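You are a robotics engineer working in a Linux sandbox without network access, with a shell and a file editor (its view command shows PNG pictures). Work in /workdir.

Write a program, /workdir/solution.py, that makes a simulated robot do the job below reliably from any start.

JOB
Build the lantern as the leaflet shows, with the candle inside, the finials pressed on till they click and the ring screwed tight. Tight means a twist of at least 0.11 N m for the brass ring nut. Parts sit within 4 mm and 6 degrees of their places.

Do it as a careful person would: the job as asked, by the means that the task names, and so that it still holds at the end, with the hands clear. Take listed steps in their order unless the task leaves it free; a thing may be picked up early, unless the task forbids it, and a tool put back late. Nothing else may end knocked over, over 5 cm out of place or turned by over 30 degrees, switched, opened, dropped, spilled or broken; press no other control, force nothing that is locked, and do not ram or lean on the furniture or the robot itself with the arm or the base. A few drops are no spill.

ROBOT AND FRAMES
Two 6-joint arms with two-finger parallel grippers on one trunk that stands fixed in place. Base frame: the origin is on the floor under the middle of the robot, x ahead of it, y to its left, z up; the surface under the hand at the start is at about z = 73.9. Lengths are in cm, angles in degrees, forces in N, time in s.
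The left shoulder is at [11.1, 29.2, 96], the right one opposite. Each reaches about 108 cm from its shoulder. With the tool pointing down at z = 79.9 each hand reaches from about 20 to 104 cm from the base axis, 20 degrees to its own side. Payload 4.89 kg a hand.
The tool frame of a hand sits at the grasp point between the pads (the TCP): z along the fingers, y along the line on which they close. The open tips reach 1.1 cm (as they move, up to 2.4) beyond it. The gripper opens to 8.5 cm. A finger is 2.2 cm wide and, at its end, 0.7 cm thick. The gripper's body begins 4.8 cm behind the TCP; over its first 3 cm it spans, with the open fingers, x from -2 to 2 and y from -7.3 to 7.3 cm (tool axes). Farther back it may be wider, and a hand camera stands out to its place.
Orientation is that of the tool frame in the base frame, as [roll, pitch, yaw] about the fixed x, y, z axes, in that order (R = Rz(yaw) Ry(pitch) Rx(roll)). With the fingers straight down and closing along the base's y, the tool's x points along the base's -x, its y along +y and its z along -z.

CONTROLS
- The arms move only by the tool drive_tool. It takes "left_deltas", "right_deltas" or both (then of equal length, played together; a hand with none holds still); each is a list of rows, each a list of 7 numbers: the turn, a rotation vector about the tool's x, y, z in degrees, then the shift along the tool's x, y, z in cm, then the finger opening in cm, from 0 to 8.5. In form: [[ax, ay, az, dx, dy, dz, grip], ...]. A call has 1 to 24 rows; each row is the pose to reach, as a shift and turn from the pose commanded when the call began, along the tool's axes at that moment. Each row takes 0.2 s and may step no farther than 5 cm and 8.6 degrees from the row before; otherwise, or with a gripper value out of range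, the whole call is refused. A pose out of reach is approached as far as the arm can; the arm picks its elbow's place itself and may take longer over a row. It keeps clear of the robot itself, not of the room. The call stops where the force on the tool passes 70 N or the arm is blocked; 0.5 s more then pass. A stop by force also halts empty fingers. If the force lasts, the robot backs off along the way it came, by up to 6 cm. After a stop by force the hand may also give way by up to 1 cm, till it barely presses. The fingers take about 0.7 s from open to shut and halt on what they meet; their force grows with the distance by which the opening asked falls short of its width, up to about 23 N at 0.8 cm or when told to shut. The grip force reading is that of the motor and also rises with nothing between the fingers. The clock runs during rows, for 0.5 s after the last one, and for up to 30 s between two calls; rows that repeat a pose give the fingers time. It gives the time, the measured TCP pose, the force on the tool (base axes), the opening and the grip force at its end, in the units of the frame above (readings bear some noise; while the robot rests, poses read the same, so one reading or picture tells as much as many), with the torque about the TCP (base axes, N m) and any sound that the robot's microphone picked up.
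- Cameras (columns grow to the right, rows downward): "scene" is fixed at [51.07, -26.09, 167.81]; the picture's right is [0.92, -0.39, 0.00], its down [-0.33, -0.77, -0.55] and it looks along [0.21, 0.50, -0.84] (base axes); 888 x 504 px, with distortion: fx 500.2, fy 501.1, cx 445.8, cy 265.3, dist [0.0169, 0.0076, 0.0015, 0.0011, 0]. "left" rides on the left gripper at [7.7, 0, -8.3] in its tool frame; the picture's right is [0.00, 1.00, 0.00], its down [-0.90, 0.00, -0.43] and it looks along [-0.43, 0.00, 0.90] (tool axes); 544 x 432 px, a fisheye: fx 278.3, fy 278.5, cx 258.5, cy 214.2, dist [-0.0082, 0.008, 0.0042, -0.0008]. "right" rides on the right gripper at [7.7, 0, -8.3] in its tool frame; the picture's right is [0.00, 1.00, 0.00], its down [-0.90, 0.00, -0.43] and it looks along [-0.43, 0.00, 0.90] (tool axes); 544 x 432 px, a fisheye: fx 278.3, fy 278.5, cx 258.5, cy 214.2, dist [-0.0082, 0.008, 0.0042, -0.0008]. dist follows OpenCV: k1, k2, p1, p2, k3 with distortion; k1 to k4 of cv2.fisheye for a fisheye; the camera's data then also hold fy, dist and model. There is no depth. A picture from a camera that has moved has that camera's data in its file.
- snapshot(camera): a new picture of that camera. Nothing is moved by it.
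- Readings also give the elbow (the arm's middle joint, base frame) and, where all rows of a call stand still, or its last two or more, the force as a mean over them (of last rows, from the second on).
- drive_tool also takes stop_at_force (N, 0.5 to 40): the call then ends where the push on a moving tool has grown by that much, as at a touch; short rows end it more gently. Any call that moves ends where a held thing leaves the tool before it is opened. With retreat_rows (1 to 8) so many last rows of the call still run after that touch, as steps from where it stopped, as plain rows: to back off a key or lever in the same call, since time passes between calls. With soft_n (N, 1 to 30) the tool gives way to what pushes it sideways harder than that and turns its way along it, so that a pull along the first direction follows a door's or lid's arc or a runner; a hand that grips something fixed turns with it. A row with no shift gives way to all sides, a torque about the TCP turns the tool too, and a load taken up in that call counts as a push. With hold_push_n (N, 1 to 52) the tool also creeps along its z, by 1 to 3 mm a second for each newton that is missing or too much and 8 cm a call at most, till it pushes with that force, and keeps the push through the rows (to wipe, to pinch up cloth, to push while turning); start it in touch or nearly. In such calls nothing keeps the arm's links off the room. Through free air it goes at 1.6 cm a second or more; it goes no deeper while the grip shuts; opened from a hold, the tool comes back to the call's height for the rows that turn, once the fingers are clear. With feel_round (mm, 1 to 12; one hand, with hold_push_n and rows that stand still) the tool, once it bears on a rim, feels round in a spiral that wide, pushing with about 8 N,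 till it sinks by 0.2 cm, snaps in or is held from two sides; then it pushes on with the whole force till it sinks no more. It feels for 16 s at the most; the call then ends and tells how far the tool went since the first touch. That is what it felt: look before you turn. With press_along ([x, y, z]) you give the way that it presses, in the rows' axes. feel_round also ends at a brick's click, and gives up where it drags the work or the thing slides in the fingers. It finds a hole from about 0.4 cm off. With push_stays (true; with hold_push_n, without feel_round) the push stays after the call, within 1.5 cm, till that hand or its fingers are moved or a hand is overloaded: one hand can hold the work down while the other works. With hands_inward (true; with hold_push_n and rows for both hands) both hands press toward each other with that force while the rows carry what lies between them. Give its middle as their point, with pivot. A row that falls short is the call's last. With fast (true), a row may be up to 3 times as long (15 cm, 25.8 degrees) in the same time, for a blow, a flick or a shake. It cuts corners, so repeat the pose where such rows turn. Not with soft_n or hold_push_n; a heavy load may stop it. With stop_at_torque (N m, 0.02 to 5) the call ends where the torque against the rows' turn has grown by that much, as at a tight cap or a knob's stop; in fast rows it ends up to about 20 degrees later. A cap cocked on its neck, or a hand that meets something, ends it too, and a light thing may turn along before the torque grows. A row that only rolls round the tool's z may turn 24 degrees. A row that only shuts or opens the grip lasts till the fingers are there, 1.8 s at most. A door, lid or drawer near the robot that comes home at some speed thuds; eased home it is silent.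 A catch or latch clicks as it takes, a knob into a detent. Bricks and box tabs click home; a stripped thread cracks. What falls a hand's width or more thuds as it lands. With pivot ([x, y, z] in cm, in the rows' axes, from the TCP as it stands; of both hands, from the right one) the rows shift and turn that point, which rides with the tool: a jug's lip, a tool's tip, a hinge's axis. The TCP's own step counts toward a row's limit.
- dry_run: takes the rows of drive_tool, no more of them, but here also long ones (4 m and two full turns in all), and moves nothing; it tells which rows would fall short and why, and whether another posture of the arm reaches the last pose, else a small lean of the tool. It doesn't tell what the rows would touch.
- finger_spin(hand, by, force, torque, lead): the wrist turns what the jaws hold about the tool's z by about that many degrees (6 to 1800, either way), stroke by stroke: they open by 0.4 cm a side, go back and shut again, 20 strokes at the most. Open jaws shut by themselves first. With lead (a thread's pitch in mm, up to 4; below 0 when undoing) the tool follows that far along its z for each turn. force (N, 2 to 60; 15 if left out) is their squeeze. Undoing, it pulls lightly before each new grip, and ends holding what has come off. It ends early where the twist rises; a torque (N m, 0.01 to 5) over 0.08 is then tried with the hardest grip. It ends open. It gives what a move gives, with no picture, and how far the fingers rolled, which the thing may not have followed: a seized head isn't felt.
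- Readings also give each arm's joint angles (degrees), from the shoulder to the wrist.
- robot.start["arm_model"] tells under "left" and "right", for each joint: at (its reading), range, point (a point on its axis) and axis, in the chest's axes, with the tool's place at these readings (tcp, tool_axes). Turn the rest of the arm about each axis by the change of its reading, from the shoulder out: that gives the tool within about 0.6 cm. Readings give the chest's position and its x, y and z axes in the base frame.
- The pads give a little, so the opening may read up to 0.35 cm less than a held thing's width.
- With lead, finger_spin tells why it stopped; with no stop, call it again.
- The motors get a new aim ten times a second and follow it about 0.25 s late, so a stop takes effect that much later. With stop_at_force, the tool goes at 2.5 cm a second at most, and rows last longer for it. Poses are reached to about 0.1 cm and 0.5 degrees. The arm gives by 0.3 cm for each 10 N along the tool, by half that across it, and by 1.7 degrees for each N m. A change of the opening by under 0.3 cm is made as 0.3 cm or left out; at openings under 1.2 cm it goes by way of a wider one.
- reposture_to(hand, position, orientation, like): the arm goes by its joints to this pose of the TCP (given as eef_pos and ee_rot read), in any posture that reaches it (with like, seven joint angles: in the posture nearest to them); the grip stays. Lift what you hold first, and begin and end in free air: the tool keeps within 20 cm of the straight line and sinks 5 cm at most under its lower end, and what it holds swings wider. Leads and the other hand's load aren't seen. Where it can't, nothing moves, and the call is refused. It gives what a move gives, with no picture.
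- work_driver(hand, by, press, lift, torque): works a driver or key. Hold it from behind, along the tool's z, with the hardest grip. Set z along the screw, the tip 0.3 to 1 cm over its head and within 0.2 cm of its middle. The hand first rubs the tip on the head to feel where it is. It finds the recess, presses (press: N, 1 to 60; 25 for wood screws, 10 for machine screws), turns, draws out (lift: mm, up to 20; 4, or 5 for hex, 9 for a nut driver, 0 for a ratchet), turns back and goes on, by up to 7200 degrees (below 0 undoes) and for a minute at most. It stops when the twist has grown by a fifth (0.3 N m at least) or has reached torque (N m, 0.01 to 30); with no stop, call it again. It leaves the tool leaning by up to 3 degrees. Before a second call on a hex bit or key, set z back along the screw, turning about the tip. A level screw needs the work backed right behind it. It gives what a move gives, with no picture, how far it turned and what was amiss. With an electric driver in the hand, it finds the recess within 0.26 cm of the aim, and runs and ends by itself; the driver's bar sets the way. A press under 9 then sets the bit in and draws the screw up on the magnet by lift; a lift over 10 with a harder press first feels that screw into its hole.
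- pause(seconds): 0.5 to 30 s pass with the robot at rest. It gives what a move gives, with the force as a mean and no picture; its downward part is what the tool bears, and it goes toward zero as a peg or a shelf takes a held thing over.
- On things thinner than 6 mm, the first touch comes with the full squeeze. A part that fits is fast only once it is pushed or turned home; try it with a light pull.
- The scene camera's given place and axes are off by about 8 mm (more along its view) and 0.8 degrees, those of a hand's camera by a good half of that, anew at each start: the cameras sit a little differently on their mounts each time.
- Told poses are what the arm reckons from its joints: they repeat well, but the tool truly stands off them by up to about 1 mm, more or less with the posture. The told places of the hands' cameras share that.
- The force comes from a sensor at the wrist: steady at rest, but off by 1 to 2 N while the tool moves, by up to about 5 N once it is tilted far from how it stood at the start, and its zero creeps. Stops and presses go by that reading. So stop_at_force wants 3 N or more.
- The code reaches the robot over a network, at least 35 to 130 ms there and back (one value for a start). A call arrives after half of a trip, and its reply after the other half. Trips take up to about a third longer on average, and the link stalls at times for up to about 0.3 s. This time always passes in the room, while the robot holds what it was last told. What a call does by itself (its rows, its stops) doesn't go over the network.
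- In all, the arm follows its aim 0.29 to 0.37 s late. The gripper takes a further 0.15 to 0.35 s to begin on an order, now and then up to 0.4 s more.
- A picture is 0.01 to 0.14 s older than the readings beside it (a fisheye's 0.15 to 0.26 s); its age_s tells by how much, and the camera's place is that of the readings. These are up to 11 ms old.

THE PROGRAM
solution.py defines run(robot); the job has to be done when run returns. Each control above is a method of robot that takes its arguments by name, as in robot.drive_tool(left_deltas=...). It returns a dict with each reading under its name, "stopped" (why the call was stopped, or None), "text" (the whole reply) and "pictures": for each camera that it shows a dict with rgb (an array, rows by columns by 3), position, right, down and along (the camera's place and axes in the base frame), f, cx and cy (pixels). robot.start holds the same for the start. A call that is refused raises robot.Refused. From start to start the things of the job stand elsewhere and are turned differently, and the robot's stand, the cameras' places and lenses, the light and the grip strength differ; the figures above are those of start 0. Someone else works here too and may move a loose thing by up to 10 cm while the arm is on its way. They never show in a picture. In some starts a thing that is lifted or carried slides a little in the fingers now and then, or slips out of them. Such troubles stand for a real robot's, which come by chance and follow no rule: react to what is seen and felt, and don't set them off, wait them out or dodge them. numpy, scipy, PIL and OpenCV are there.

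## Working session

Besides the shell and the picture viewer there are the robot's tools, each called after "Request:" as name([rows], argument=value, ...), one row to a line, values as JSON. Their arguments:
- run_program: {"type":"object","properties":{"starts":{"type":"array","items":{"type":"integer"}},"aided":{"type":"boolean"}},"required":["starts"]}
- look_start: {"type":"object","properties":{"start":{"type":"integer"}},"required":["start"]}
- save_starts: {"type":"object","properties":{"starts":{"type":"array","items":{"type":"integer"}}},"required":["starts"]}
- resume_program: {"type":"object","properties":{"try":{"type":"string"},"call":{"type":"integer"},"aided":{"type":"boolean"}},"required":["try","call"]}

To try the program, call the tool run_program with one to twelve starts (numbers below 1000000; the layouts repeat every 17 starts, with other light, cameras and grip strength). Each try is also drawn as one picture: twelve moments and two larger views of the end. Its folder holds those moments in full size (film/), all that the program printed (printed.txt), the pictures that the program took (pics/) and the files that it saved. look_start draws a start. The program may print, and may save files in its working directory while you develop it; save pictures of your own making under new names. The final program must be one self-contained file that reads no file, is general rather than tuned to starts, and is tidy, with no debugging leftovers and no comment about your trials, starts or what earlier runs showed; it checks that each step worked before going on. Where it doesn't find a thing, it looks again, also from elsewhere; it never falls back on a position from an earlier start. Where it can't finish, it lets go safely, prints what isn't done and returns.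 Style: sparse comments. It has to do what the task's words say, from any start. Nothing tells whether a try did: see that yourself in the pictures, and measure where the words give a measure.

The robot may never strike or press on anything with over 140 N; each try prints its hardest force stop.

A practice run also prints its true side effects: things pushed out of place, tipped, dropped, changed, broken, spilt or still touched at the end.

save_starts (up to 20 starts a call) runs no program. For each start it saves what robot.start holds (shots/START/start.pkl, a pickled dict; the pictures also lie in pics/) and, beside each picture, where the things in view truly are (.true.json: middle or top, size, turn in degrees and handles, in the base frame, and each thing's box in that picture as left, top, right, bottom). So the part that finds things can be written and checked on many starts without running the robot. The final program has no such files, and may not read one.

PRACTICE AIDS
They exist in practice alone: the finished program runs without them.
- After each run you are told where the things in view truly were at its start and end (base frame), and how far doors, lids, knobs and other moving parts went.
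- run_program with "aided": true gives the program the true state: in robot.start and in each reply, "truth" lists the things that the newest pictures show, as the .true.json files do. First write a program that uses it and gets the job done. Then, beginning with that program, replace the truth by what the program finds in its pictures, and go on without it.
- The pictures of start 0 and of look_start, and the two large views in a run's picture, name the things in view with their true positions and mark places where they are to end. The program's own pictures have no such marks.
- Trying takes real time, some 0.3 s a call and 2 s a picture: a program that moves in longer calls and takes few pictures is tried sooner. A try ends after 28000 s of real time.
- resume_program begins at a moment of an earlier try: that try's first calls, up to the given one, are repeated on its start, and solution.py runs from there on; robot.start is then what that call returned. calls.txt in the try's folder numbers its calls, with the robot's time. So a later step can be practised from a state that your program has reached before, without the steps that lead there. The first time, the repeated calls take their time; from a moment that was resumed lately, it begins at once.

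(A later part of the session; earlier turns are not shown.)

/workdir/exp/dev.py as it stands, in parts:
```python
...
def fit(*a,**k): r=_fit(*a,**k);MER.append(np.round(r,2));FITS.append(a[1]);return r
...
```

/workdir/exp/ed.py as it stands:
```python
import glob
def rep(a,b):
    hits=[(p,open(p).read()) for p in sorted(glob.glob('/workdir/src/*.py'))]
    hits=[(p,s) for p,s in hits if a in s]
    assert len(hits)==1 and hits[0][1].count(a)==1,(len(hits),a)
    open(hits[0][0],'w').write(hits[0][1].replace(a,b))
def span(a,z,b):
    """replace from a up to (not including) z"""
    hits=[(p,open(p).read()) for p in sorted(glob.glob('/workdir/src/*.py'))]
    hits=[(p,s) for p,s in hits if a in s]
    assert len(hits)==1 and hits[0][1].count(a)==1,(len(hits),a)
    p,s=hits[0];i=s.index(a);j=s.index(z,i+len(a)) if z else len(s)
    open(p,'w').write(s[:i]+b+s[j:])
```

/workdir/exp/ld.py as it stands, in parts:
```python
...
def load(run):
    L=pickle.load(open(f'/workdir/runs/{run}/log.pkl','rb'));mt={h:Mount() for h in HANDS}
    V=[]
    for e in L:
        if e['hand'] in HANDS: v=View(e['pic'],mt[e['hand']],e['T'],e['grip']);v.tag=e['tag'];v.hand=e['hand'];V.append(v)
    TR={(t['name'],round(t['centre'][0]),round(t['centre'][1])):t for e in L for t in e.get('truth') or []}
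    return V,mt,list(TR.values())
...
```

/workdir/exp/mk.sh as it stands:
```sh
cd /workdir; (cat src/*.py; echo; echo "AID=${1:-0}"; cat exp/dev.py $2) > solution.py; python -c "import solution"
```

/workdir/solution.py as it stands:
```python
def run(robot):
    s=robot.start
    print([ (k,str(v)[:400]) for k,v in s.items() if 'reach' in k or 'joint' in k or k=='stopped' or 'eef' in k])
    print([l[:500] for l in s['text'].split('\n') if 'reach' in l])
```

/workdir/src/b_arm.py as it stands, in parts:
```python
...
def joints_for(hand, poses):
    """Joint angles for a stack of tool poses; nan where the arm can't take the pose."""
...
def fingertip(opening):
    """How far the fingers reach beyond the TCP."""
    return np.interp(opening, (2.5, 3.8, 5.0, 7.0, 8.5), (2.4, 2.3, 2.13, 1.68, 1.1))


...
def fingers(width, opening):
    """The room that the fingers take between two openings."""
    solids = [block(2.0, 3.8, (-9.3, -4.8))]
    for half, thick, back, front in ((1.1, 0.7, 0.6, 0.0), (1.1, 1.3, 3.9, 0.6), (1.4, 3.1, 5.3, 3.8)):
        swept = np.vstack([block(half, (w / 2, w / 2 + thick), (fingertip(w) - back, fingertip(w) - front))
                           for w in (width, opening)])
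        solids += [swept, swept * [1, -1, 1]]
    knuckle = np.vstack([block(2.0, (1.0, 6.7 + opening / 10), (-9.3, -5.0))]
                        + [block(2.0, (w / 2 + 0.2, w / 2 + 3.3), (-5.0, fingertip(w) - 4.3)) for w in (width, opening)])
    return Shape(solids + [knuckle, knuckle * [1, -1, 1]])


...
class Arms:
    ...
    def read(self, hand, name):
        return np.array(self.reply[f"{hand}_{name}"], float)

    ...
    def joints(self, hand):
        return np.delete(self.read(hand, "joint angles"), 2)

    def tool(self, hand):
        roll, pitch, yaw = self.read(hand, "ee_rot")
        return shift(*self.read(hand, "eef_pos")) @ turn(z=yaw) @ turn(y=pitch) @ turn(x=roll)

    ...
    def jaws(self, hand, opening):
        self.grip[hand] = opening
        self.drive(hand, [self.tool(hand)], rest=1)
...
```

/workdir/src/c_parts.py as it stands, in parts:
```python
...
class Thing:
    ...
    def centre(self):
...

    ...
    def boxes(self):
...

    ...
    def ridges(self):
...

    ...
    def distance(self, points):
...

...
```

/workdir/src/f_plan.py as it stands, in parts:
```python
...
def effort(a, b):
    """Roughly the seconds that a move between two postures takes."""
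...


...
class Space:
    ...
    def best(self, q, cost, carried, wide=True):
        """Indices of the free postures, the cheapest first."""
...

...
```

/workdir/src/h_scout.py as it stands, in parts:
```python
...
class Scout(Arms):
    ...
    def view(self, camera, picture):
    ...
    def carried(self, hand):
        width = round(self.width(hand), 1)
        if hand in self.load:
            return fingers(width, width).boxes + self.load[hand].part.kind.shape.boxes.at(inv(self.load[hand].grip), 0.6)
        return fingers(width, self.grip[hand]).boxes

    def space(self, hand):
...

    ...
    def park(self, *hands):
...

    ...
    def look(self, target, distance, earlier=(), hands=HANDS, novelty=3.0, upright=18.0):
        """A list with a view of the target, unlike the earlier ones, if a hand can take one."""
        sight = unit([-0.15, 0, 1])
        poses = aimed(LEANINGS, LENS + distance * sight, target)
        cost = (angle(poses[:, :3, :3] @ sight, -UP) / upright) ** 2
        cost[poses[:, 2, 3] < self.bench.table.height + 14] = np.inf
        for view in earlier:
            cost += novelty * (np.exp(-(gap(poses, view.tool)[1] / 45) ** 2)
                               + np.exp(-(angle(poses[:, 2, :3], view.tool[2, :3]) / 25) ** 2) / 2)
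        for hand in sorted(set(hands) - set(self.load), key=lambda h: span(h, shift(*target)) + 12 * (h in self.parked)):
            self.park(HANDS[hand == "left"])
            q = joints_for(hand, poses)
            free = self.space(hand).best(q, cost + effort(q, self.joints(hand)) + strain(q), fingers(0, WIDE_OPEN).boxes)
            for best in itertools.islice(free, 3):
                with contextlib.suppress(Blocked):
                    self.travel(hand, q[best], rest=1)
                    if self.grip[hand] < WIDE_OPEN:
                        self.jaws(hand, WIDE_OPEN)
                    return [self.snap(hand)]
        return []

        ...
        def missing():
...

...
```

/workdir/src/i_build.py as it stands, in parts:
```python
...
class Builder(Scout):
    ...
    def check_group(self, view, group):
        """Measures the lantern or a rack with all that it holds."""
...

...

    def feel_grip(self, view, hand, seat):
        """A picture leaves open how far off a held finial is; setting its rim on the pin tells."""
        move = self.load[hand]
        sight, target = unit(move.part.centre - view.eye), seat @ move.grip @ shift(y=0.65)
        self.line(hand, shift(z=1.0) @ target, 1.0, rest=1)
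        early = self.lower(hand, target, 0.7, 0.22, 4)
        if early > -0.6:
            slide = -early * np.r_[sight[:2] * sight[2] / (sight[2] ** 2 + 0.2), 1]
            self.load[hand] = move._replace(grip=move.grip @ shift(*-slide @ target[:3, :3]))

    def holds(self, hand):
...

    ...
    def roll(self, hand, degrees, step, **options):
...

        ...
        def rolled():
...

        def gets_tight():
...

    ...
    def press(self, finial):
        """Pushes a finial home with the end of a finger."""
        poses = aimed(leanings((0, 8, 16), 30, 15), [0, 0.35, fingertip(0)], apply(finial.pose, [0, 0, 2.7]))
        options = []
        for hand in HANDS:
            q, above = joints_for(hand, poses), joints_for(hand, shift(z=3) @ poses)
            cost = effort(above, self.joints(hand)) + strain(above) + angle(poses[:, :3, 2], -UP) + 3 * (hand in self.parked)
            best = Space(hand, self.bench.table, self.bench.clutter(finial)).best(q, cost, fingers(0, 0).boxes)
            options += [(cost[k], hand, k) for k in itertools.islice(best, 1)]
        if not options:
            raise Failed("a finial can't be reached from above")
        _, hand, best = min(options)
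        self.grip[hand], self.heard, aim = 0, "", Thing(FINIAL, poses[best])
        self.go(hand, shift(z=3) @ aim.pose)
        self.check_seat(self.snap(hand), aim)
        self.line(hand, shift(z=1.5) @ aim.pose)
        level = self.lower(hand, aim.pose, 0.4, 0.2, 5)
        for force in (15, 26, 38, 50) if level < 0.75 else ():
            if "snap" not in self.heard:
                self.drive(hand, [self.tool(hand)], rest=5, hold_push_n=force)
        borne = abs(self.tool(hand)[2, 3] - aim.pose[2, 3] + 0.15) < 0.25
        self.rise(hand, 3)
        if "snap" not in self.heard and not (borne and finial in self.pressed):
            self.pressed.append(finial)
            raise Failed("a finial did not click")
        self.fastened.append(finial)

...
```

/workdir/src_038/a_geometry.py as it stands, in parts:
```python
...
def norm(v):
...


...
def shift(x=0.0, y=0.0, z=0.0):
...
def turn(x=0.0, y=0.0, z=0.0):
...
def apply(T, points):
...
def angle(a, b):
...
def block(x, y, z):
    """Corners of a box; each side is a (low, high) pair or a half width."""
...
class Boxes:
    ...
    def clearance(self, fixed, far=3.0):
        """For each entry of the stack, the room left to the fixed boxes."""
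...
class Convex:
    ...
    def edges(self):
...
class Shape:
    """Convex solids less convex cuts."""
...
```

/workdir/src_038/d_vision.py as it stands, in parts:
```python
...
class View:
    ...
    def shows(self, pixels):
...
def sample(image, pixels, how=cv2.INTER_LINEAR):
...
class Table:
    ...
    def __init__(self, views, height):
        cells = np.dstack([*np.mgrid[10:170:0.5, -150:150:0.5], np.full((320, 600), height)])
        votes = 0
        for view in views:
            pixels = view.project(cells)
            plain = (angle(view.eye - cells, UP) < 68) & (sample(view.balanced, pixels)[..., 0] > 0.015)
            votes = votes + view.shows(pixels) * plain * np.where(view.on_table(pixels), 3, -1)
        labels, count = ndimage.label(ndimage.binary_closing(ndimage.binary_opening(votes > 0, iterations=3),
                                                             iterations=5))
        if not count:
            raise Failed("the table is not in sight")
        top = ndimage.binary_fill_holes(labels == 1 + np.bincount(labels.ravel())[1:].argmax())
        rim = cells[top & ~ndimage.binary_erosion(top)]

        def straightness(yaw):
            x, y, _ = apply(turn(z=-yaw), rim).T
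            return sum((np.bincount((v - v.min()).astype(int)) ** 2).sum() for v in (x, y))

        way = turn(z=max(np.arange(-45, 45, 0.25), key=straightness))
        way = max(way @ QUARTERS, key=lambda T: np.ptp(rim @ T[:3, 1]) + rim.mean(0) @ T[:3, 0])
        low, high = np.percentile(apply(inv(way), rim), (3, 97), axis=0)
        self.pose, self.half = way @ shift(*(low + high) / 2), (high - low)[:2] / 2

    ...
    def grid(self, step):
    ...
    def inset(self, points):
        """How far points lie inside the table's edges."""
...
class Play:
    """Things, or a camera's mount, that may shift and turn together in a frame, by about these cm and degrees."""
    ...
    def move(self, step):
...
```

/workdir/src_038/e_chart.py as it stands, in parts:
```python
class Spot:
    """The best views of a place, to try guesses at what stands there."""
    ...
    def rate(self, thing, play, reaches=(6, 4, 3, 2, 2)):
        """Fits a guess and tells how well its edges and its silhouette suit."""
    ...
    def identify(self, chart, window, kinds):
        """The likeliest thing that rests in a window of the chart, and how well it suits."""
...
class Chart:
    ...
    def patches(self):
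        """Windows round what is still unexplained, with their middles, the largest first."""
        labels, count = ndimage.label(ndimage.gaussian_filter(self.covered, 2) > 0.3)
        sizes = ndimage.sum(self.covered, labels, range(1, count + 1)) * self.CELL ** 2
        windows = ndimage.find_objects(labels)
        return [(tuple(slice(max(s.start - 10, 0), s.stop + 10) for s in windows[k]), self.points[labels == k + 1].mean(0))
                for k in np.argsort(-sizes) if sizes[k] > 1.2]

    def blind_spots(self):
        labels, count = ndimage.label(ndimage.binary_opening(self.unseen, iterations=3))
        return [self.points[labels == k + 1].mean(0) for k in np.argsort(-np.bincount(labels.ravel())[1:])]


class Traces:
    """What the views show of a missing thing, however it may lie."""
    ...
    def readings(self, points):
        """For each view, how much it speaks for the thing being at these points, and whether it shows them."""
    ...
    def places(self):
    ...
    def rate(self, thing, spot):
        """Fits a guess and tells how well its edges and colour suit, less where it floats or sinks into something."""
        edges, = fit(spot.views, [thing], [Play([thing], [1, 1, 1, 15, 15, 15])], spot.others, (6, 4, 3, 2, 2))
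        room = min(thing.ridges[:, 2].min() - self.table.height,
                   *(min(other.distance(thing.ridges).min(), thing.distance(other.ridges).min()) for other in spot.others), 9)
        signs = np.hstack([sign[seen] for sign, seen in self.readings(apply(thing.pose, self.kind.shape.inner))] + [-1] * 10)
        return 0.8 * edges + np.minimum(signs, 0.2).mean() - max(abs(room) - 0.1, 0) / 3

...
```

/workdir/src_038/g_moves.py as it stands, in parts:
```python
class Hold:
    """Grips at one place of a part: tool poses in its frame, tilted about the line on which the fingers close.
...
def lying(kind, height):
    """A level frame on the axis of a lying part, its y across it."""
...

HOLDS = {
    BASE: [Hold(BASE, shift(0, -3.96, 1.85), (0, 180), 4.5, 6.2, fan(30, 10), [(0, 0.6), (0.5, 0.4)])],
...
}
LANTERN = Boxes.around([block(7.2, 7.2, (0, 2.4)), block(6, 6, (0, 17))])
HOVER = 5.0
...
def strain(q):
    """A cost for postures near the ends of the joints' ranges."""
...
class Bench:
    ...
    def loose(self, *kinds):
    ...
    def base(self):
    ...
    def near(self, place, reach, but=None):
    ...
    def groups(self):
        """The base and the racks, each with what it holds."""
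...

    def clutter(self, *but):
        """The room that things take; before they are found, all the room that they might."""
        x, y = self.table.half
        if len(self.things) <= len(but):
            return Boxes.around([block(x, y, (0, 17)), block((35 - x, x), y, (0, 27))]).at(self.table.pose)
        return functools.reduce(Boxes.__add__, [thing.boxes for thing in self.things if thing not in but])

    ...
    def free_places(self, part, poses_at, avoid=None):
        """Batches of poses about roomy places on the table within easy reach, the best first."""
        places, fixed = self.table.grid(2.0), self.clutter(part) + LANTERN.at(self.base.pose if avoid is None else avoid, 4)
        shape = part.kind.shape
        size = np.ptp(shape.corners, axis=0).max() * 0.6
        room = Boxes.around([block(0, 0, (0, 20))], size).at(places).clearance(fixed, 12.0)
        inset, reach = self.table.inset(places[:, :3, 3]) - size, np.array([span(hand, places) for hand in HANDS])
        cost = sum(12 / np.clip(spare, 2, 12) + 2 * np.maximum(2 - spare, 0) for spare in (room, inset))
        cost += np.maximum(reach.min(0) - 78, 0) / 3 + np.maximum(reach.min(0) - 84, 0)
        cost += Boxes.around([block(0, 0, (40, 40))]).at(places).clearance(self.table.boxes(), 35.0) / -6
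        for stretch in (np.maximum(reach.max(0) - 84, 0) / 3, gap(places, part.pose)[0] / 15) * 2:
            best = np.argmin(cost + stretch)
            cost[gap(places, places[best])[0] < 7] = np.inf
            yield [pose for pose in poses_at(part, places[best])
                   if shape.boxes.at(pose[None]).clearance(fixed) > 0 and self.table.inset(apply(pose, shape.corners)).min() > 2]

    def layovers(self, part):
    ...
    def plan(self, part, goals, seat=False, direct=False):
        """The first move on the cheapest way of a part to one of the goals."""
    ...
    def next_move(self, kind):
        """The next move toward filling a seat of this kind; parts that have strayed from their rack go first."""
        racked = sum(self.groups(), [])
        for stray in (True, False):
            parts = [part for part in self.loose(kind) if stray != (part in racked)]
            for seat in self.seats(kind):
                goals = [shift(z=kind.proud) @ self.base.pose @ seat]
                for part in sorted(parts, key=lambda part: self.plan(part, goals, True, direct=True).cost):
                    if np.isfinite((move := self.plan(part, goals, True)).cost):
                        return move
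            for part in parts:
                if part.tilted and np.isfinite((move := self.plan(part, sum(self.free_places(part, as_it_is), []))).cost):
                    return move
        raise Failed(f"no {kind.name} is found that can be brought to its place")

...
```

```bash
cd /workdir && python exp/lint.py | head -20; cat src/*.py | awk 'length>120' | wc -l; cat exp/dev.py
```

```text
UNUSED LOCAL blind_spots {'count'}
2011 lines; 48 over 120; max 133
48


import pickle, time, traceback, sys
LOG=[];TRUTH={}
np.set_printoptions(precision=2,suppress=True,linewidth=200)
def _sh(T): return f'{T[:3,3]}{turn_of(T).round(1)}'
def _wrap(cls,name,after=None,before=None):
    old=getattr(cls,name)
    def new(s,*a,**k):
        c=before(s,*a,**k) if before else None
        r=old(s,*a,**k)
        if after: after(s,r,c,*a,**k)
        return r
    setattr(cls,name,new)
def _state(s): return dict(things=[(t.kind.name,t.pose.copy(),t in s.bench.built) for t in s.bench.things],table=(s.bench.table.pose.copy(),s.bench.table.half),mt={h:(m.pose.copy(),m.tint) for h,m in s.mounts.items()},load={h:(s.bench.things.index(m.part),m.grip) for h,m in s.load.items() if m.part in s.bench.things})
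class _Robot:
    def __init__(s,r): s.r=r;s.n=0;s.start=r.start;s.Refused=r.Refused;s.truth=None
    def __getattr__(s,k):
        def f(**kw):
            r=getattr(s.r,k)(**kw);s.n+=1
            if k=='snapshot':
                s.truth=r.get('truth')
                for t in s.truth or []: TRUTH[t['name'],round(t['centre'][0]/2),round(t['centre'][1]/2)]=t
            return r
        return f
def _snap(s,v,c,hand):
    tag=sys._getframe(2).f_code.co_name;p=dict(v.picture);p['rgb']=cv2.imencode('.png',p['rgb'])[1]
    LOG.append(dict(tag=tag,hand=hand,pic=p,T=v.tool,grip=v.opening,truth=s.robot.truth,call=s.robot.n,**_state(s)))
    if tag!='look': print(f'  #{len(LOG)-1}',end='')
_wrap(Scout,'snap',_snap)
def _drive(s,r,c,hand,poses,rest=0,**k):
    if k and (r or k.get('stop_at_force') not in(4,6)) or s.reply.get('heard'): print(f"   c{s.robot.n} {','.join(x[5:12]+str(v) for x,v in k.items())} {'STOP' if r else ''} d{s.tool(hand)[:3,3]-poses[-1][:3,3]} z{s.tool(hand)[2,3]:.2f} F{s.read(hand,'wrist_force').round(0)} M{s.read(hand,'torque')[2]} w{s.width(hand)} {s.reply.get('heard','')}")
_wrap(Arms,'drive',_drive)
_wrap(Builder,'pick',lambda s,r,c,m:r or print('  replan'),lambda s,m:print(f"\nMOVE t{s.reply['time_s']} c{s.robot.n} {m.part.kind.name} {m.hand} cost {m.cost:.1f} lean {angle((m.part.pose@m.twin@m.grip)[:3,2],-UP):.0f}/{angle((m.goal@m.grip)[:3,2],-UP):.0f} {m.part.centre.round()}->{m.goal[:3,3].round()} {'' if m.seats else 'relay'}"))
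_fit=fit;MER=[];FITS=[]
def fit(*a,**k): r=_fit(*a,**k);MER.append(np.round(r,2));FITS.append(a[1]);return r
_wrap(Builder,'check_place',lambda s,r,c,v,p:print('  place',p.centre-c[0],gap(p.pose,c[1])[1].round(1),MER[-1]),lambda s,v,p:(p.centre,p.pose))
_wrap(Builder,'check_grip',lambda s,r,c,v,h:print('  grip',_sh(shift(z=-1.8)@inv(s.load[h].grip)@c@shift(z=1.8)),MER[-1]),lambda s,v,h:s.load[h].grip)
_wrap(Builder,'check_seat',lambda s,r,c,v,g:print('  lantern',g.pose[:3,3]-c[0][:3,3],gap(g.pose,c[0])[1].round(1),max(MER[c[1]]),MER[-1].min()),lambda s,v,g:(g.pose,len(MER)))
def _aid(s,r,c):
    for p in s.bench.all(POST):
        x=[t for t in TRUTH.values() if t['name']=='grooved post' and norm(t['centre']-p.centre)<2]
        if x: p.pose=p.pose@QUARTERS[round(wrap(x[0]['yaw']-bearing(p.pose[:3,0]))/90)%4]
_seated=seated
def seated(v,p,o):
    r=_seated(v,p,o);q=FITS[-1][0].pose;print('  seated',r,MER[-1],q[:3,3]-p.pose[:3,3],gap(q,p.pose)[1].round(1));return r
_wrap(Scout,'search',lambda s,r,c,*a,**k:print('SEARCHED',s.reply['time_s'],len(LOG),'missing',[k.name for k in s.bench.missing()]))
_wrap(Bench,'rehearse',lambda s,r,c,site:print('site',site[:2,3].round(),round(r)))
_wrap(Spot,'rate',lambda s,r,c,t,*a:r>.5 and len(s.views)>1 and t.kind not in(POST,PANEL) and print('  rate',t.kind.name,t.centre.round(1),t.pose[:3,2],round(r,2)))
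_wrap(Spot,'identify',lambda s,r,c,*a:r[0]>.55 and len(LOG)>22 and r[1].kind is not FINIAL and print('  ident',r[1].kind.name,r[1].centre.round(1),r[1].pose[2,2].round(1),round(r[0],2)))
_run=run
def run(robot):
    if 'truth' in robot.start: pass
    try: _run(_Robot(robot))
    except Exception: traceback.print_exc(file=sys.stdout)
    print('END cpu',round(time.process_time()))
    pickle.dump(LOG,open('log.pkl','wb'));print(' '*3000)
_wrap(Builder,'feel_grip',lambda s,r,c,v,h,g:print('  felt',s.tool(h)[:3,:3]@(inv(s.load[h].grip)@c)[:3,3]),lambda s,v,h,g:s.load[h].grip)
_wrap(Builder,'build',lambda s,r,c:print('FINISHED',r[:1],s.reply['time_s']))
_wrap(Traces,'best',lambda s,r,c,p:print('  fallen',r[1].kind.name,r[1].centre.round(1),r[1].pose[:3,2],round(r[0],2),len(LOG)))
```

```bash
cd /workdir && grep -n '.\{121,\}' src/*.py | sed 's/^src\/\(.\)[a-z_]*.py/\1/'
```

```text
b:64:                        + [block(2.0, (w / 2 + 0.2, w / 2 + 3.3), (-5.0, fingertip(w) - 4.3)) for w in (width, opening)])
c:52:              twins=ALL_ROUND, lying=[turn(x=113.5), turn(x=90)], seats=QUARTERS @ shift(4.4, 4.4, 14.6), fit=0.9, proud=0.4)
c:101:        rest = max((rest @ twin for rest in self.kind.rests for twin in self.kind.twins), key=lambda T: T[2, :3] @ self.pose[2, :3])
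d:91:        return [image.repeat(2, 0).repeat(2, 1) for image in (np.where(depths.min(0) < 150, depths.argmin(0), -1), depths.min(0))]
d:198:        self.miss = offsets[best + 2] + np.clip(0.25 * (before - after) / np.minimum(before - 2 * peak + after, -1e-6), -1, 1)
d:262:    return sum(e.length @ ((e.weight > 0) & (abs(e.miss) < 1.2)) for e in found) / (sum(e.length.sum() for e in found) + 1)
e:18:        return sum((mask & view.bare).sum() for mask, view in zip(drawn, self.views)) > 0.15 * sum(map(np.sum, drawn)) + 10
e:59:            weight = view.shows(pixels).all() * np.clip((angle(view.eye - thing.centre, thing.pose[:3, 2]) - 110) / 20, 0, 1)
e:76:            weight = sample(free, pixels, cv2.INTER_NEAREST) * np.clip((60 - angle(view.eye - self.points, UP)) / 15, 0, 1)
e:124:        return [(tuple(slice(max(s.start - 10, 0), s.stop + 10) for s in windows[k]), self.points[labels == k + 1].mean(0))
e:139:        alike = np.uint8([(thing.kind.colour == "dark") == (kind.colour == "dark") or thing.kind is LEAFLET for thing in known])
e:140:        rim = np.vstack([np.linspace(a, b, 40) for a, b in itertools.pairwise(block(*table.half - 1, 0)[[0, 2, 6, 4, 0]])])
e:153:            yield sample(sign, pixels), view.shows(pixels) & (norm(points - view.eye) < sample(depth, pixels, cv2.INTER_NEAREST))
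e:181:        axes, middle = Rotation.random(count, chance).as_matrix(), place + chance.normal(0, shape.radius / 4, (count, 3))
e:187:                index = ((body @ turned.transpose(0, 2, 1) + moved[:, None] - cells[0, 0, 0]) / self.CELL).round().astype(int)
e:204:                   *(min(other.distance(thing.ridges).min(), thing.distance(other.ridges).min()) for other in spot.others), 9)
e:205:        signs = np.hstack([sign[seen] for sign, seen in self.readings(apply(thing.pose, self.kind.shape.inner))] + [-1] * 10)
e:218:            pose = found[count % 3][1].pose @ middle @ jolt @ turn(z=chance.normal(0, 15) * (self.kind is POST)) @ inv(middle)
f:84:                nodes.append(np.array([pan, 15, 85, 110, 90, roll * 0.9]) + chance.uniform(-1, 1, 6) * [20, 25, 20, 30, 30, 15])
g:34:           *[Hold(POST, shift(z=z), (0, 90, 180, 270), 2.2, 3.8, fan(150, 15), [(0, 0.8)], 1, False) for z in (2.4, 5.3, 8.2)],
g:38:            *[Hold(PANEL, shift(2.4, 0, z), (0, 180), 0.6, 2.2, fan(180, 20), [(0, 0.8)], 1, False) for z in (1.5, 5.5, 9)],
g:43:             Hold(FINIAL, lying(FINIAL, 1.15), (-25, 25, 155, 205), 2.3, 3.6, fan(48, 12), [(0, 0.9), (0.6, 0.6)], 1, False),
g:44:             Hold(FINIAL, lying(FINIAL, 1.15), (-55, 55, 125, 235), 2.5, 3.8, fan(48, 12), [(0, 0.9), (0.6, 0.6)], 2, False)],
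g:47:           *[Hold(ROOF, shift(x, 0, 0.95), [0], 6.8, 8.5, fan(150, 15), [(0, 0.8), (0.5, 0.6)], 1, False) for x in (-1, 1)]],
g:50:           Hold(RING, lying(RING, 0.1), (-25, 25, 155, 205), 2.3, 3.6, fan(45, 9), [(0.15, 0.55), (0.6, 0.7)], 2, False)],
g:114:        racks = [[rack] + [part for part in self.loose(RACKS[rack.kind]) if gap(rack.pose @ rack.kind.seats, part.pose)[0].min() < 1]
g:120:        return [slot for slot in slots if all(gap(slot, part.pose)[0] > 2 for part in self.all(kind) if part is not but)]
g:140:        self.things, self.built = ([other for other in things if other is not thing] for things in (self.things, self.built))
g:144:        places, fixed = self.table.grid(2.0), self.clutter(part) + LANTERN.at(self.base.pose if avoid is None else avoid, 4)
g:156:                   if shape.boxes.at(pose[None]).clearance(fixed) > 0 and self.table.inset(apply(pose, shape.corners)).min() > 2]
g:160:        yield [slot @ T for slot in self.free_slots(part.kind, part) for T in (QUARTERS if part.kind is POST else AS_IS)]
g:184:        return Move(cost, part, hand, hold, grip, twin, stops[end].pose @ stops[end].twins[way], seat and end <= len(goals))
g:197:                if part.tilted and np.isfinite((move := self.plan(part, sum(self.free_places(part, as_it_is), []))).cost):
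h:44:            return fingers(width, width).boxes + self.load[hand].part.kind.shape.boxes.at(inv(self.load[hand].grip), 0.6)
h:76:        for hand in sorted(set(hands) - set(self.load), key=lambda h: span(h, shift(*target)) + 12 * (h in self.parked)):
h:79:            free = self.space(hand).best(q, cost + effort(q, self.joints(hand)) + strain(q), fingers(0, WIDE_OPEN).boxes)
h:112:                    groups.append([thing] + [Thing(RACKS[kind], thing.pose @ slot) for slot in kind.seats if kind in RACKS])
h:134:                places = [*Traces(views, self.bench.table, self.bench.things, kind).places(), *chart.blind_spots()[:4 * widely]]
h:216:            merit = Spot(views, thing.centre, bench.things).rate(thing, Play([thing], [0.2, 0.2, 0, 2, 2, 3], slot), (3, 2))
h:225:        found = [Spot(views, middle + UP, bench.things).identify(chart, window, bench.missing()) for window, middle in patches]
i:68:        play = Play([part], [0.1, 0.06, 0.1] + ([5, 5, 5] if part.kind is FINIAL else [0.5, 1.0, 0.5]), tool @ shift(z=1.8))
i:75:        group = min(self.bench.groups(), key=lambda group: group[0].distance(np.r_[seat.pose[:2, 3], group[0].centre[2]]))
i:77:        bearers = [part for part in group if part.kind is BEARERS.get(seat.kind) and norm((part.centre - seat.centre)[:2]) < 7]
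i:79:            fit([view], bearers, [Play(bearers + [seat], [0.07, 0.07, 0, 0, 0, 0.7])], self.bench.near(seat.centre, 20), (3, 2))
i:128:        if gap(self.tool(hand), grasp)[0] > 0.3 or abs(self.jaws(hand, 0) - hold.width) > 0.2 + min(hold.width / 6, 0.35):
i:150:            drop = STANDING_DROP * (kind is RING and move.goal[2, 3] > self.bench.table.height + 1 and move.goal[2, 2] > 0.9)
i:222:            elif self.roll(hand, 180 - rolled(), 9, hold_push_n=10, stop_at_torque=0.07) and any(gets_tight() for _ in range(25)):
i:239:            cost = effort(above, self.joints(hand)) + strain(above) + angle(poses[:, :3, 2], -UP) + 3 * (hand in self.parked)
```

```bash
cd /workdir && python - <<'E'
exec(open('/workdir/exp/ed.py').read())
span('''    knuckle = np.vstack([block(2.0, (1.0''','''    return Shape(solids + [knuckle''','''    links = [block(2.0, (w / 2 + 0.2, w / 2 + 3.3), (-5.0, fingertip(w) - 4.3)) for w in (width, opening)]
    knuckle = np.vstack([block(2.0, (1.0, 6.7 + opening / 10), (-9.3, -5.0))] + links)
''')
rep('''lying=[turn(x=113.5), turn(x=90)], seats=QUARTERS''','''lying=[turn(x=113.5), turn(x=90)],
              seats=QUARTERS''')
rep('''        rest = max((rest @ twin for rest in self.kind.rests for twin in self.kind.twins), key=lambda T: T[2, :3] @ self.pose[2, :3])
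''','''        ways = [rest @ twin for rest in self.kind.rests for twin in self.kind.twins]
        rest = max(ways, key=lambda T: T[2, :3] @ self.pose[2, :3])
''')
rep('''        return [image.repeat(2, 0).repeat(2, 1) for image in (np.where(depths.min(0) < 150, depths.argmin(0), -1), depths.min(0))]
''','''        numbers = np.where(depths.min(0) < 150, depths.argmin(0), -1)
        return [image.repeat(2, 0).repeat(2, 1) for image in (numbers, depths.min(0))]
''')
rep('''        self.miss = offsets[best + 2] + np.clip(0.25 * (before - after) / np.minimum(before - 2 * peak + after, -1e-6), -1, 1)
''','''        bend = np.minimum(before - 2 * peak + after, -1e-6)
        self.miss = offsets[best + 2] + np.clip(0.25 * (before - after) / bend, -1, 1)
''')
rep('''    return sum(e.length @ ((e.weight > 0) & (abs(e.miss) < 1.2)) for e in found) / (sum(e.length.sum() for e in found) + 1)
''','''    there = sum(edges.length @ ((edges.weight > 0) & (abs(edges.miss) < 1.2)) for edges in found)
    return there / (sum(edges.length.sum() for edges in found) + 1)
''')
rep('''        return sum((mask & view.bare).sum() for mask, view in zip(drawn, self.views)) > 0.15 * sum(map(np.sum, drawn)) + 10
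''','''        bare = sum((mask & view.bare).sum() for mask, view in zip(drawn, self.views))
        return bare > 0.15 * sum(map(np.sum, drawn)) + 10
''')
rep('''            weight = view.shows(pixels).all() * np.clip((angle(view.eye - thing.centre, thing.pose[:3, 2]) - 110) / 20, 0, 1)
''','''            facing = np.clip((angle(view.eye - thing.centre, thing.pose[:3, 2]) - 110) / 20, 0, 1)
            weight = view.shows(pixels).all() * facing
''')
rep('''            weight = sample(free, pixels, cv2.INTER_NEAREST) * np.clip((60 - angle(view.eye - self.points, UP)) / 15, 0, 1)
''','''            steep = np.clip((60 - angle(view.eye - self.points, UP)) / 15, 0, 1)
            weight = sample(free, pixels, cv2.INTER_NEAREST) * steep
''')
rep('''        windows = ndimage.find_objects(labels)
        return [(tuple(slice(max(s.start - 10, 0), s.stop + 10) for s in windows[k]), self.points[labels == k + 1].mean(0))
                for k in np.argsort(-sizes) if sizes[k] > 1.2]
''','''        windows = [tuple(slice(max(s.start - 10, 0), s.stop + 10) for s in box) for box in ndimage.find_objects(labels)]
        return [(windows[k], self.points[labels == k + 1].mean(0)) for k in np.argsort(-sizes) if sizes[k] > 1.2]
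''')
rep('''        labels, count = ndimage.label(ndimage.binary_opening(self.unseen, iterations=3))''','''        labels = ndimage.label(ndimage.binary_opening(self.unseen, iterations=3))[0]''')
span('''        alike = np.uint8([(thing''','''        for view in views:
            beyond''','''        dark = kind.colour == "dark"
        alike = np.uint8([(thing.kind.colour == "dark") == dark or thing.kind is LEAFLET for thing in known])
        corners = block(*table.half - 1, 0)[[0, 2, 6, 4, 0]]
        rim = np.vstack([np.linspace(a, b, 40) for a, b in itertools.pairwise(corners)])
''')
rep('''            yield sample(sign, pixels), view.shows(pixels) & (norm(points - view.eye) < sample(depth, pixels, cv2.INTER_NEAREST))
''','''            in_front = norm(points - view.eye) < sample(depth, pixels, cv2.INTER_NEAREST)
            yield sample(sign, pixels), view.shows(pixels) & in_front
''')
rep('''        axes, middle = Rotation.random(count, chance).as_matrix(), place + chance.normal(0, shape.radius / 4, (count, 3))
''','''        axes = Rotation.random(count, chance).as_matrix()
        middle = place + chance.normal(0, shape.radius / 4, (count, 3))
''')
rep('''                index = ((body @ turned.transpose(0, 2, 1) + moved[:, None] - cells[0, 0, 0]) / self.CELL).round().astype(int)
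''','''                points = body @ turned.transpose(0, 2, 1) + moved[:, None]
                index = ((points - cells[0, 0, 0]) / self.CELL).round().astype(int)
''')
span('''        room = min(thing.ridges[:, 2].min()''','''        return 0.8 * edges''','''        gaps = [min(other.distance(thing.ridges).min(), thing.distance(other.ridges).min()) for other in spot.others]
        room = min(gaps + [thing.ridges[:, 2].min() - self.table.height])
        inside = apply(thing.pose, self.kind.shape.inner)
        signs = np.hstack([sign[seen] for sign, seen in self.readings(inside)] + [-1] * 10)
''')
rep('''            pose = found[count % 3][1].pose @ middle @ jolt @ turn(z=chance.normal(0, 15) * (self.kind is POST)) @ inv(middle)
''','''            spin = turn(z=chance.normal(0, 15) * (self.kind is POST))
            pose = found[count % 3][1].pose @ middle @ jolt @ spin @ inv(middle)
''')
rep('''                nodes.append(np.array([pan, 15, 85, 110, 90, roll * 0.9]) + chance.uniform(-1, 1, 6) * [20, 25, 20, 30, 30, 15])
''','''                scatter = chance.uniform(-1, 1, 6) * [20, 25, 20, 30, 30, 15]
                nodes.append(scatter + [pan, 15, 85, 110, 90, roll * 0.9])
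''')
span('''HOLDS = {''','''LANTERN = Boxes''','''SIDES = (0, 90, 180, 270)
ASKEW, MORE_ASKEW = (-25, 25, 155, 205), (-55, 55, 125, 235)
HOLDS = {
    BASE: [Hold(BASE, shift(0, -3.96, 1.85), (0, 180), 4.5, 6.2, fan(30, 10), [(0, 0.6), (0.5, 0.4)])],
    CANDLE: [Hold(CANDLE, shift(z=2.8), [0], 3.8, 5.8, fan(75, 15), [(0, 1.1), (0.2, 0.7)])],
    POST: [Hold(POST, shift(z=11), SIDES, 2.2, 3.8, fan(90, 10), [(0, 1.6), (0, 0.9), (0.4, 0.6)]),
           *[Hold(POST, shift(z=z), SIDES, 2.2, 3.8, fan(150, 15), [(0, 0.8)], 1, False) for z in (2.4, 5.3, 8.2)],
           Hold(POST, shift(z=13.7), SIDES, 0.8, 1.8, fan(105, 15), [(0, 0.7)], 2, False),
           Hold(POST, shift(z=0.1), SIDES, 1.2, 2.2, fan(180, 15), [(0, 0.7)], 2, False)],
    PANEL: [Hold(PANEL, shift(z=8.9), [0], 0.6, 2.2, fan(40, 8), [(0, 1.5), (0, 0.8)]),
            *[Hold(PANEL, shift(2.4, 0, z), (0, 180), 0.6, 2.2, fan(180, 20), [(0, 0.8)], 1, False)
              for z in (1.5, 5.5, 9)],
            *[Hold(PANEL, shift(z=z), [90], 7.4, 8.5, fan(140, 10), [(0, 0.8), (0, 0.22), (0.9, 0.13)], 1, False)
              for z in (2, 4.5, 7, 9.5)]],
    FRAME: [Hold(FRAME, shift(0, 4.46, 0.5), (0, 180), 3.1, 5.0, fan(24, 8), [(0, 0.38), (0.4, 0.28), (0.7, 0.22)])],
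    FINIAL: [Hold(FINIAL, shift(z=1.25), [0], 2.1, 3.4, fan(136, 8), [(0, 0.85), (0.3, 0.6), (0.33, 0.48)]),
             Hold(FINIAL, lying(FINIAL, 1.15), ASKEW, 2.3, 3.6, fan(48, 12), [(0, 0.9), (0.6, 0.6)], 1, False),
             Hold(FINIAL, lying(FINIAL, 1.15), MORE_ASKEW, 2.5, 3.8, fan(48, 12), [(0, 0.9), (0.6, 0.6)], 2, False)],
    ROOF: [Hold(ROOF, shift(z=4.4), [0], 2.4, 4.4, fan(30, 10), [(0, 0.7)]),
           Hold(ROOF, shift(z=4.4), [0], 2.4, 4.4, fan(96, 8), [(0.4, 0.7), (0.5, 0.35)], 1),
           *[Hold(ROOF, shift(x, 0, 0.95), [0], 6.8, 8.5, fan(150, 15), [(0, 0.8), (0.5, 0.6)], 1, False)
             for x in (-1, 1)]],
    RING: [Hold(RING, shift(z=3.6), [0], 0.55, 3.0, [0], [(0, 1.6)]),
           Hold(RING, lying(RING, 0.1), (0, 180), 2.3, 4.4, fan(45, 9), [(0, 0.9), (0, 0.42), (0.15, 0.55)], 0, False),
           Hold(RING, lying(RING, 0.1), ASKEW, 2.3, 3.6, fan(45, 9), [(0.15, 0.55), (0.6, 0.7)], 2, False)],
}
''')
span('''        racks = [[rack] + [part''','''    def clutter(self''','''        def holds(rack, part):
            return part.kind is RACKS[rack.kind] and gap(rack.pose @ rack.kind.seats, part.pose)[0].min() < 1

        racks = [[rack] + [part for part in self.loose(*STEPS) if holds(rack, part)] for rack in self.all(*RACKS)]
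        return [[self.base, *self.built], *racks]

    def free_slots(self, kind, but=None):
        slots = [rack.pose @ slot for rack in self.all(*RACKS) if RACKS[rack.kind] is kind for slot in rack.kind.seats]
        parts = [part for part in self.all(kind) if part is not but]
        return [slot for slot in slots if all(gap(slot, part.pose)[0] > 2 for part in parts)]

''')
rep('''        self.things, self.built = ([other for other in things if other is not thing] for things in (self.things, self.built))
''','''        self.things = [other for other in self.things if other is not thing]
        self.built = [other for other in self.built if other is not thing]
''')
rep('''        places, fixed = self.table.grid(2.0), self.clutter(part) + LANTERN.at(self.base.pose if avoid is None else avoid, 4)
        shape = part.kind.shape
''','''        places, shape = self.table.grid(2.0), part.kind.shape
        fixed = self.clutter(part) + LANTERN.at(self.base.pose if avoid is None else avoid, 4)
''')
rep('''            yield [pose for pose in poses_at(part, places[best])
                   if shape.boxes.at(pose[None]).clearance(fixed) > 0 and self.table.inset(apply(pose, shape.corners)).min() > 2]
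''','''            yield [pose for pose in poses_at(part, places[best]) if shape.boxes.at(pose[None]).clearance(fixed) > 0
                   and self.table.inset(apply(pose, shape.corners)).min() > 2]
''')
rep('''        yield [slot @ T for slot in self.free_slots(part.kind, part) for T in (QUARTERS if part.kind is POST else AS_IS)]
''','''        ways = QUARTERS if part.kind is POST else AS_IS
        yield [slot @ way for slot in self.free_slots(part.kind, part) for way in ways]
''')
rep('''        return Move(cost, part, hand, hold, grip, twin, stops[end].pose @ stops[end].twins[way], seat and end <= len(goals))
''','''        goal = stops[end].pose @ stops[end].twins[way]
        return Move(cost, part, hand, hold, grip, twin, goal, seat and end <= len(goals))
''')
rep('''            for part in parts:
                if part.tilted and np.isfinite((move := self.plan(part, sum(self.free_places(part, as_it_is), []))).cost):
''','''            for part in [part for part in parts if part.tilted]:
                if np.isfinite((move := self.plan(part, sum(self.free_places(part, as_it_is), []))).cost):
''')
rep('''        if hand in self.load:
            return fingers(width, width).boxes + self.load[hand].part.kind.shape.boxes.at(inv(self.load[hand].grip), 0.6)
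''','''        if move := self.load.get(hand):
            return fingers(width, width).boxes + move.part.kind.shape.boxes.at(inv(move.grip), 0.6)
''')
span('''        for hand in sorted(set(hands) - set(self.load)''','''            for best in itertools.islice(free, 3)''','''        empty = [hand for hand in hands if hand not in self.load]
        for hand in sorted(empty, key=lambda h: span(h, shift(*target)) + 12 * (h in self.parked)):
            self.park(HANDS[hand == "left"])
            q = joints_for(hand, poses)
            total = cost + effort(q, self.joints(hand)) + strain(q)
            free = self.space(hand).best(q, total, fingers(0, WIDE_OPEN).boxes)
''')
rep('''                    groups.append([thing] + [Thing(RACKS[kind], thing.pose @ slot) for slot in kind.seats if kind in RACKS])
''','''                    racked = [Thing(RACKS[kind], thing.pose @ slot) for slot in kind.seats if kind in RACKS]
                    groups.append([thing] + racked)
''')
rep('''                places = [*Traces(views, self.bench.table, self.bench.things, kind).places(), *chart.blind_spots()[:4 * widely]]
                for place in places:
''','''                traces = Traces(views, self.bench.table, self.bench.things, kind)
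                for place in [*traces.places(), *chart.blind_spots()[:4 * widely]]:
''')
rep('''            merit = Spot(views, thing.centre, bench.things).rate(thing, Play([thing], [0.2, 0.2, 0, 2, 2, 3], slot), (3, 2))
''','''            play = Play([thing], [0.2, 0.2, 0, 2, 2, 3], slot)
            merit = Spot(views, thing.centre, bench.things).rate(thing, play, (3, 2))
''')
rep('''.identify(chart, window, bench.missing()) for window, middle in patches]''','''.identify(chart, window, bench.missing())
                 for window, middle in patches]''')
rep('''        play = Play([part], [0.1, 0.06, 0.1] + ([5, 5, 5] if part.kind is FINIAL else [0.5, 1.0, 0.5]), tool @ shift(z=1.8))
''','''        swivel = [5, 5, 5] if part.kind is FINIAL else [0.5, 1.0, 0.5]
        play = Play([part], [0.1, 0.06, 0.1] + swivel, tool @ shift(z=1.8))
''')
span('''        group = min(self.bench.groups(), key''','''    def feel_grip''','''        x, y, _ = seat.pose[:3, 3]
        group = min(self.bench.groups(), key=lambda group: group[0].distance([x, y, group[0].centre[2]]))
        self.check_group(view, group + [seat])
        under = [part for part in group if norm((part.centre - seat.centre)[:2]) < 7]
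        if bearers := [part for part in under if part.kind is BEARERS.get(seat.kind)]:
            play = Play(bearers + [seat], [0.07, 0.07, 0, 0, 0, 0.7])
            fit([view], bearers, [play], self.bench.near(seat.centre, 20), (3, 2))

''')
rep('''        if gap(self.tool(hand), grasp)[0] > 0.3 or abs(self.jaws(hand, 0) - hold.width) > 0.2 + min(hold.width / 6, 0.35):
''','''        leeway = 0.2 + min(hold.width / 6, 0.35)
        if gap(self.tool(hand), grasp)[0] > 0.3 or abs(self.jaws(hand, 0) - hold.width) > leeway:
''')
rep('''            drop = STANDING_DROP * (kind is RING and move.goal[2, 3] > self.bench.table.height + 1 and move.goal[2, 2] > 0.9)
''','''            aloft = move.goal[2, 3] > self.bench.table.height + 1 and move.goal[2, 2] > 0.9
            drop = STANDING_DROP * (kind is RING and aloft)
''')
rep('''            elif self.roll(hand, 180 - rolled(), 9, hold_push_n=10, stop_at_torque=0.07) and any(gets_tight() for _ in range(25)):
                break
''','''            elif self.roll(hand, 180 - rolled(), 9, hold_push_n=10, stop_at_torque=0.07):
                if any(gets_tight() for _ in range(25)):
                    break
''')
rep('''            cost = effort(above, self.joints(hand)) + strain(above) + angle(poses[:, :3, 2], -UP) + 3 * (hand in self.parked)
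''','''            cost = effort(above, self.joints(hand)) + strain(above) + lean + 3 * (hand in self.parked)
''')
rep('''        options = []
        for hand in HANDS:
            q, above''','''        options, lean = [], angle(poses[:, :3, 2], -UP)
        for hand in HANDS:
            q, above''')
E
python exp/lint.py; cat src/*.py > solution.py; python -c "import solution"; sh exp/mk.sh 0
```

```text
2047 lines; 0 over 120; max 120
```

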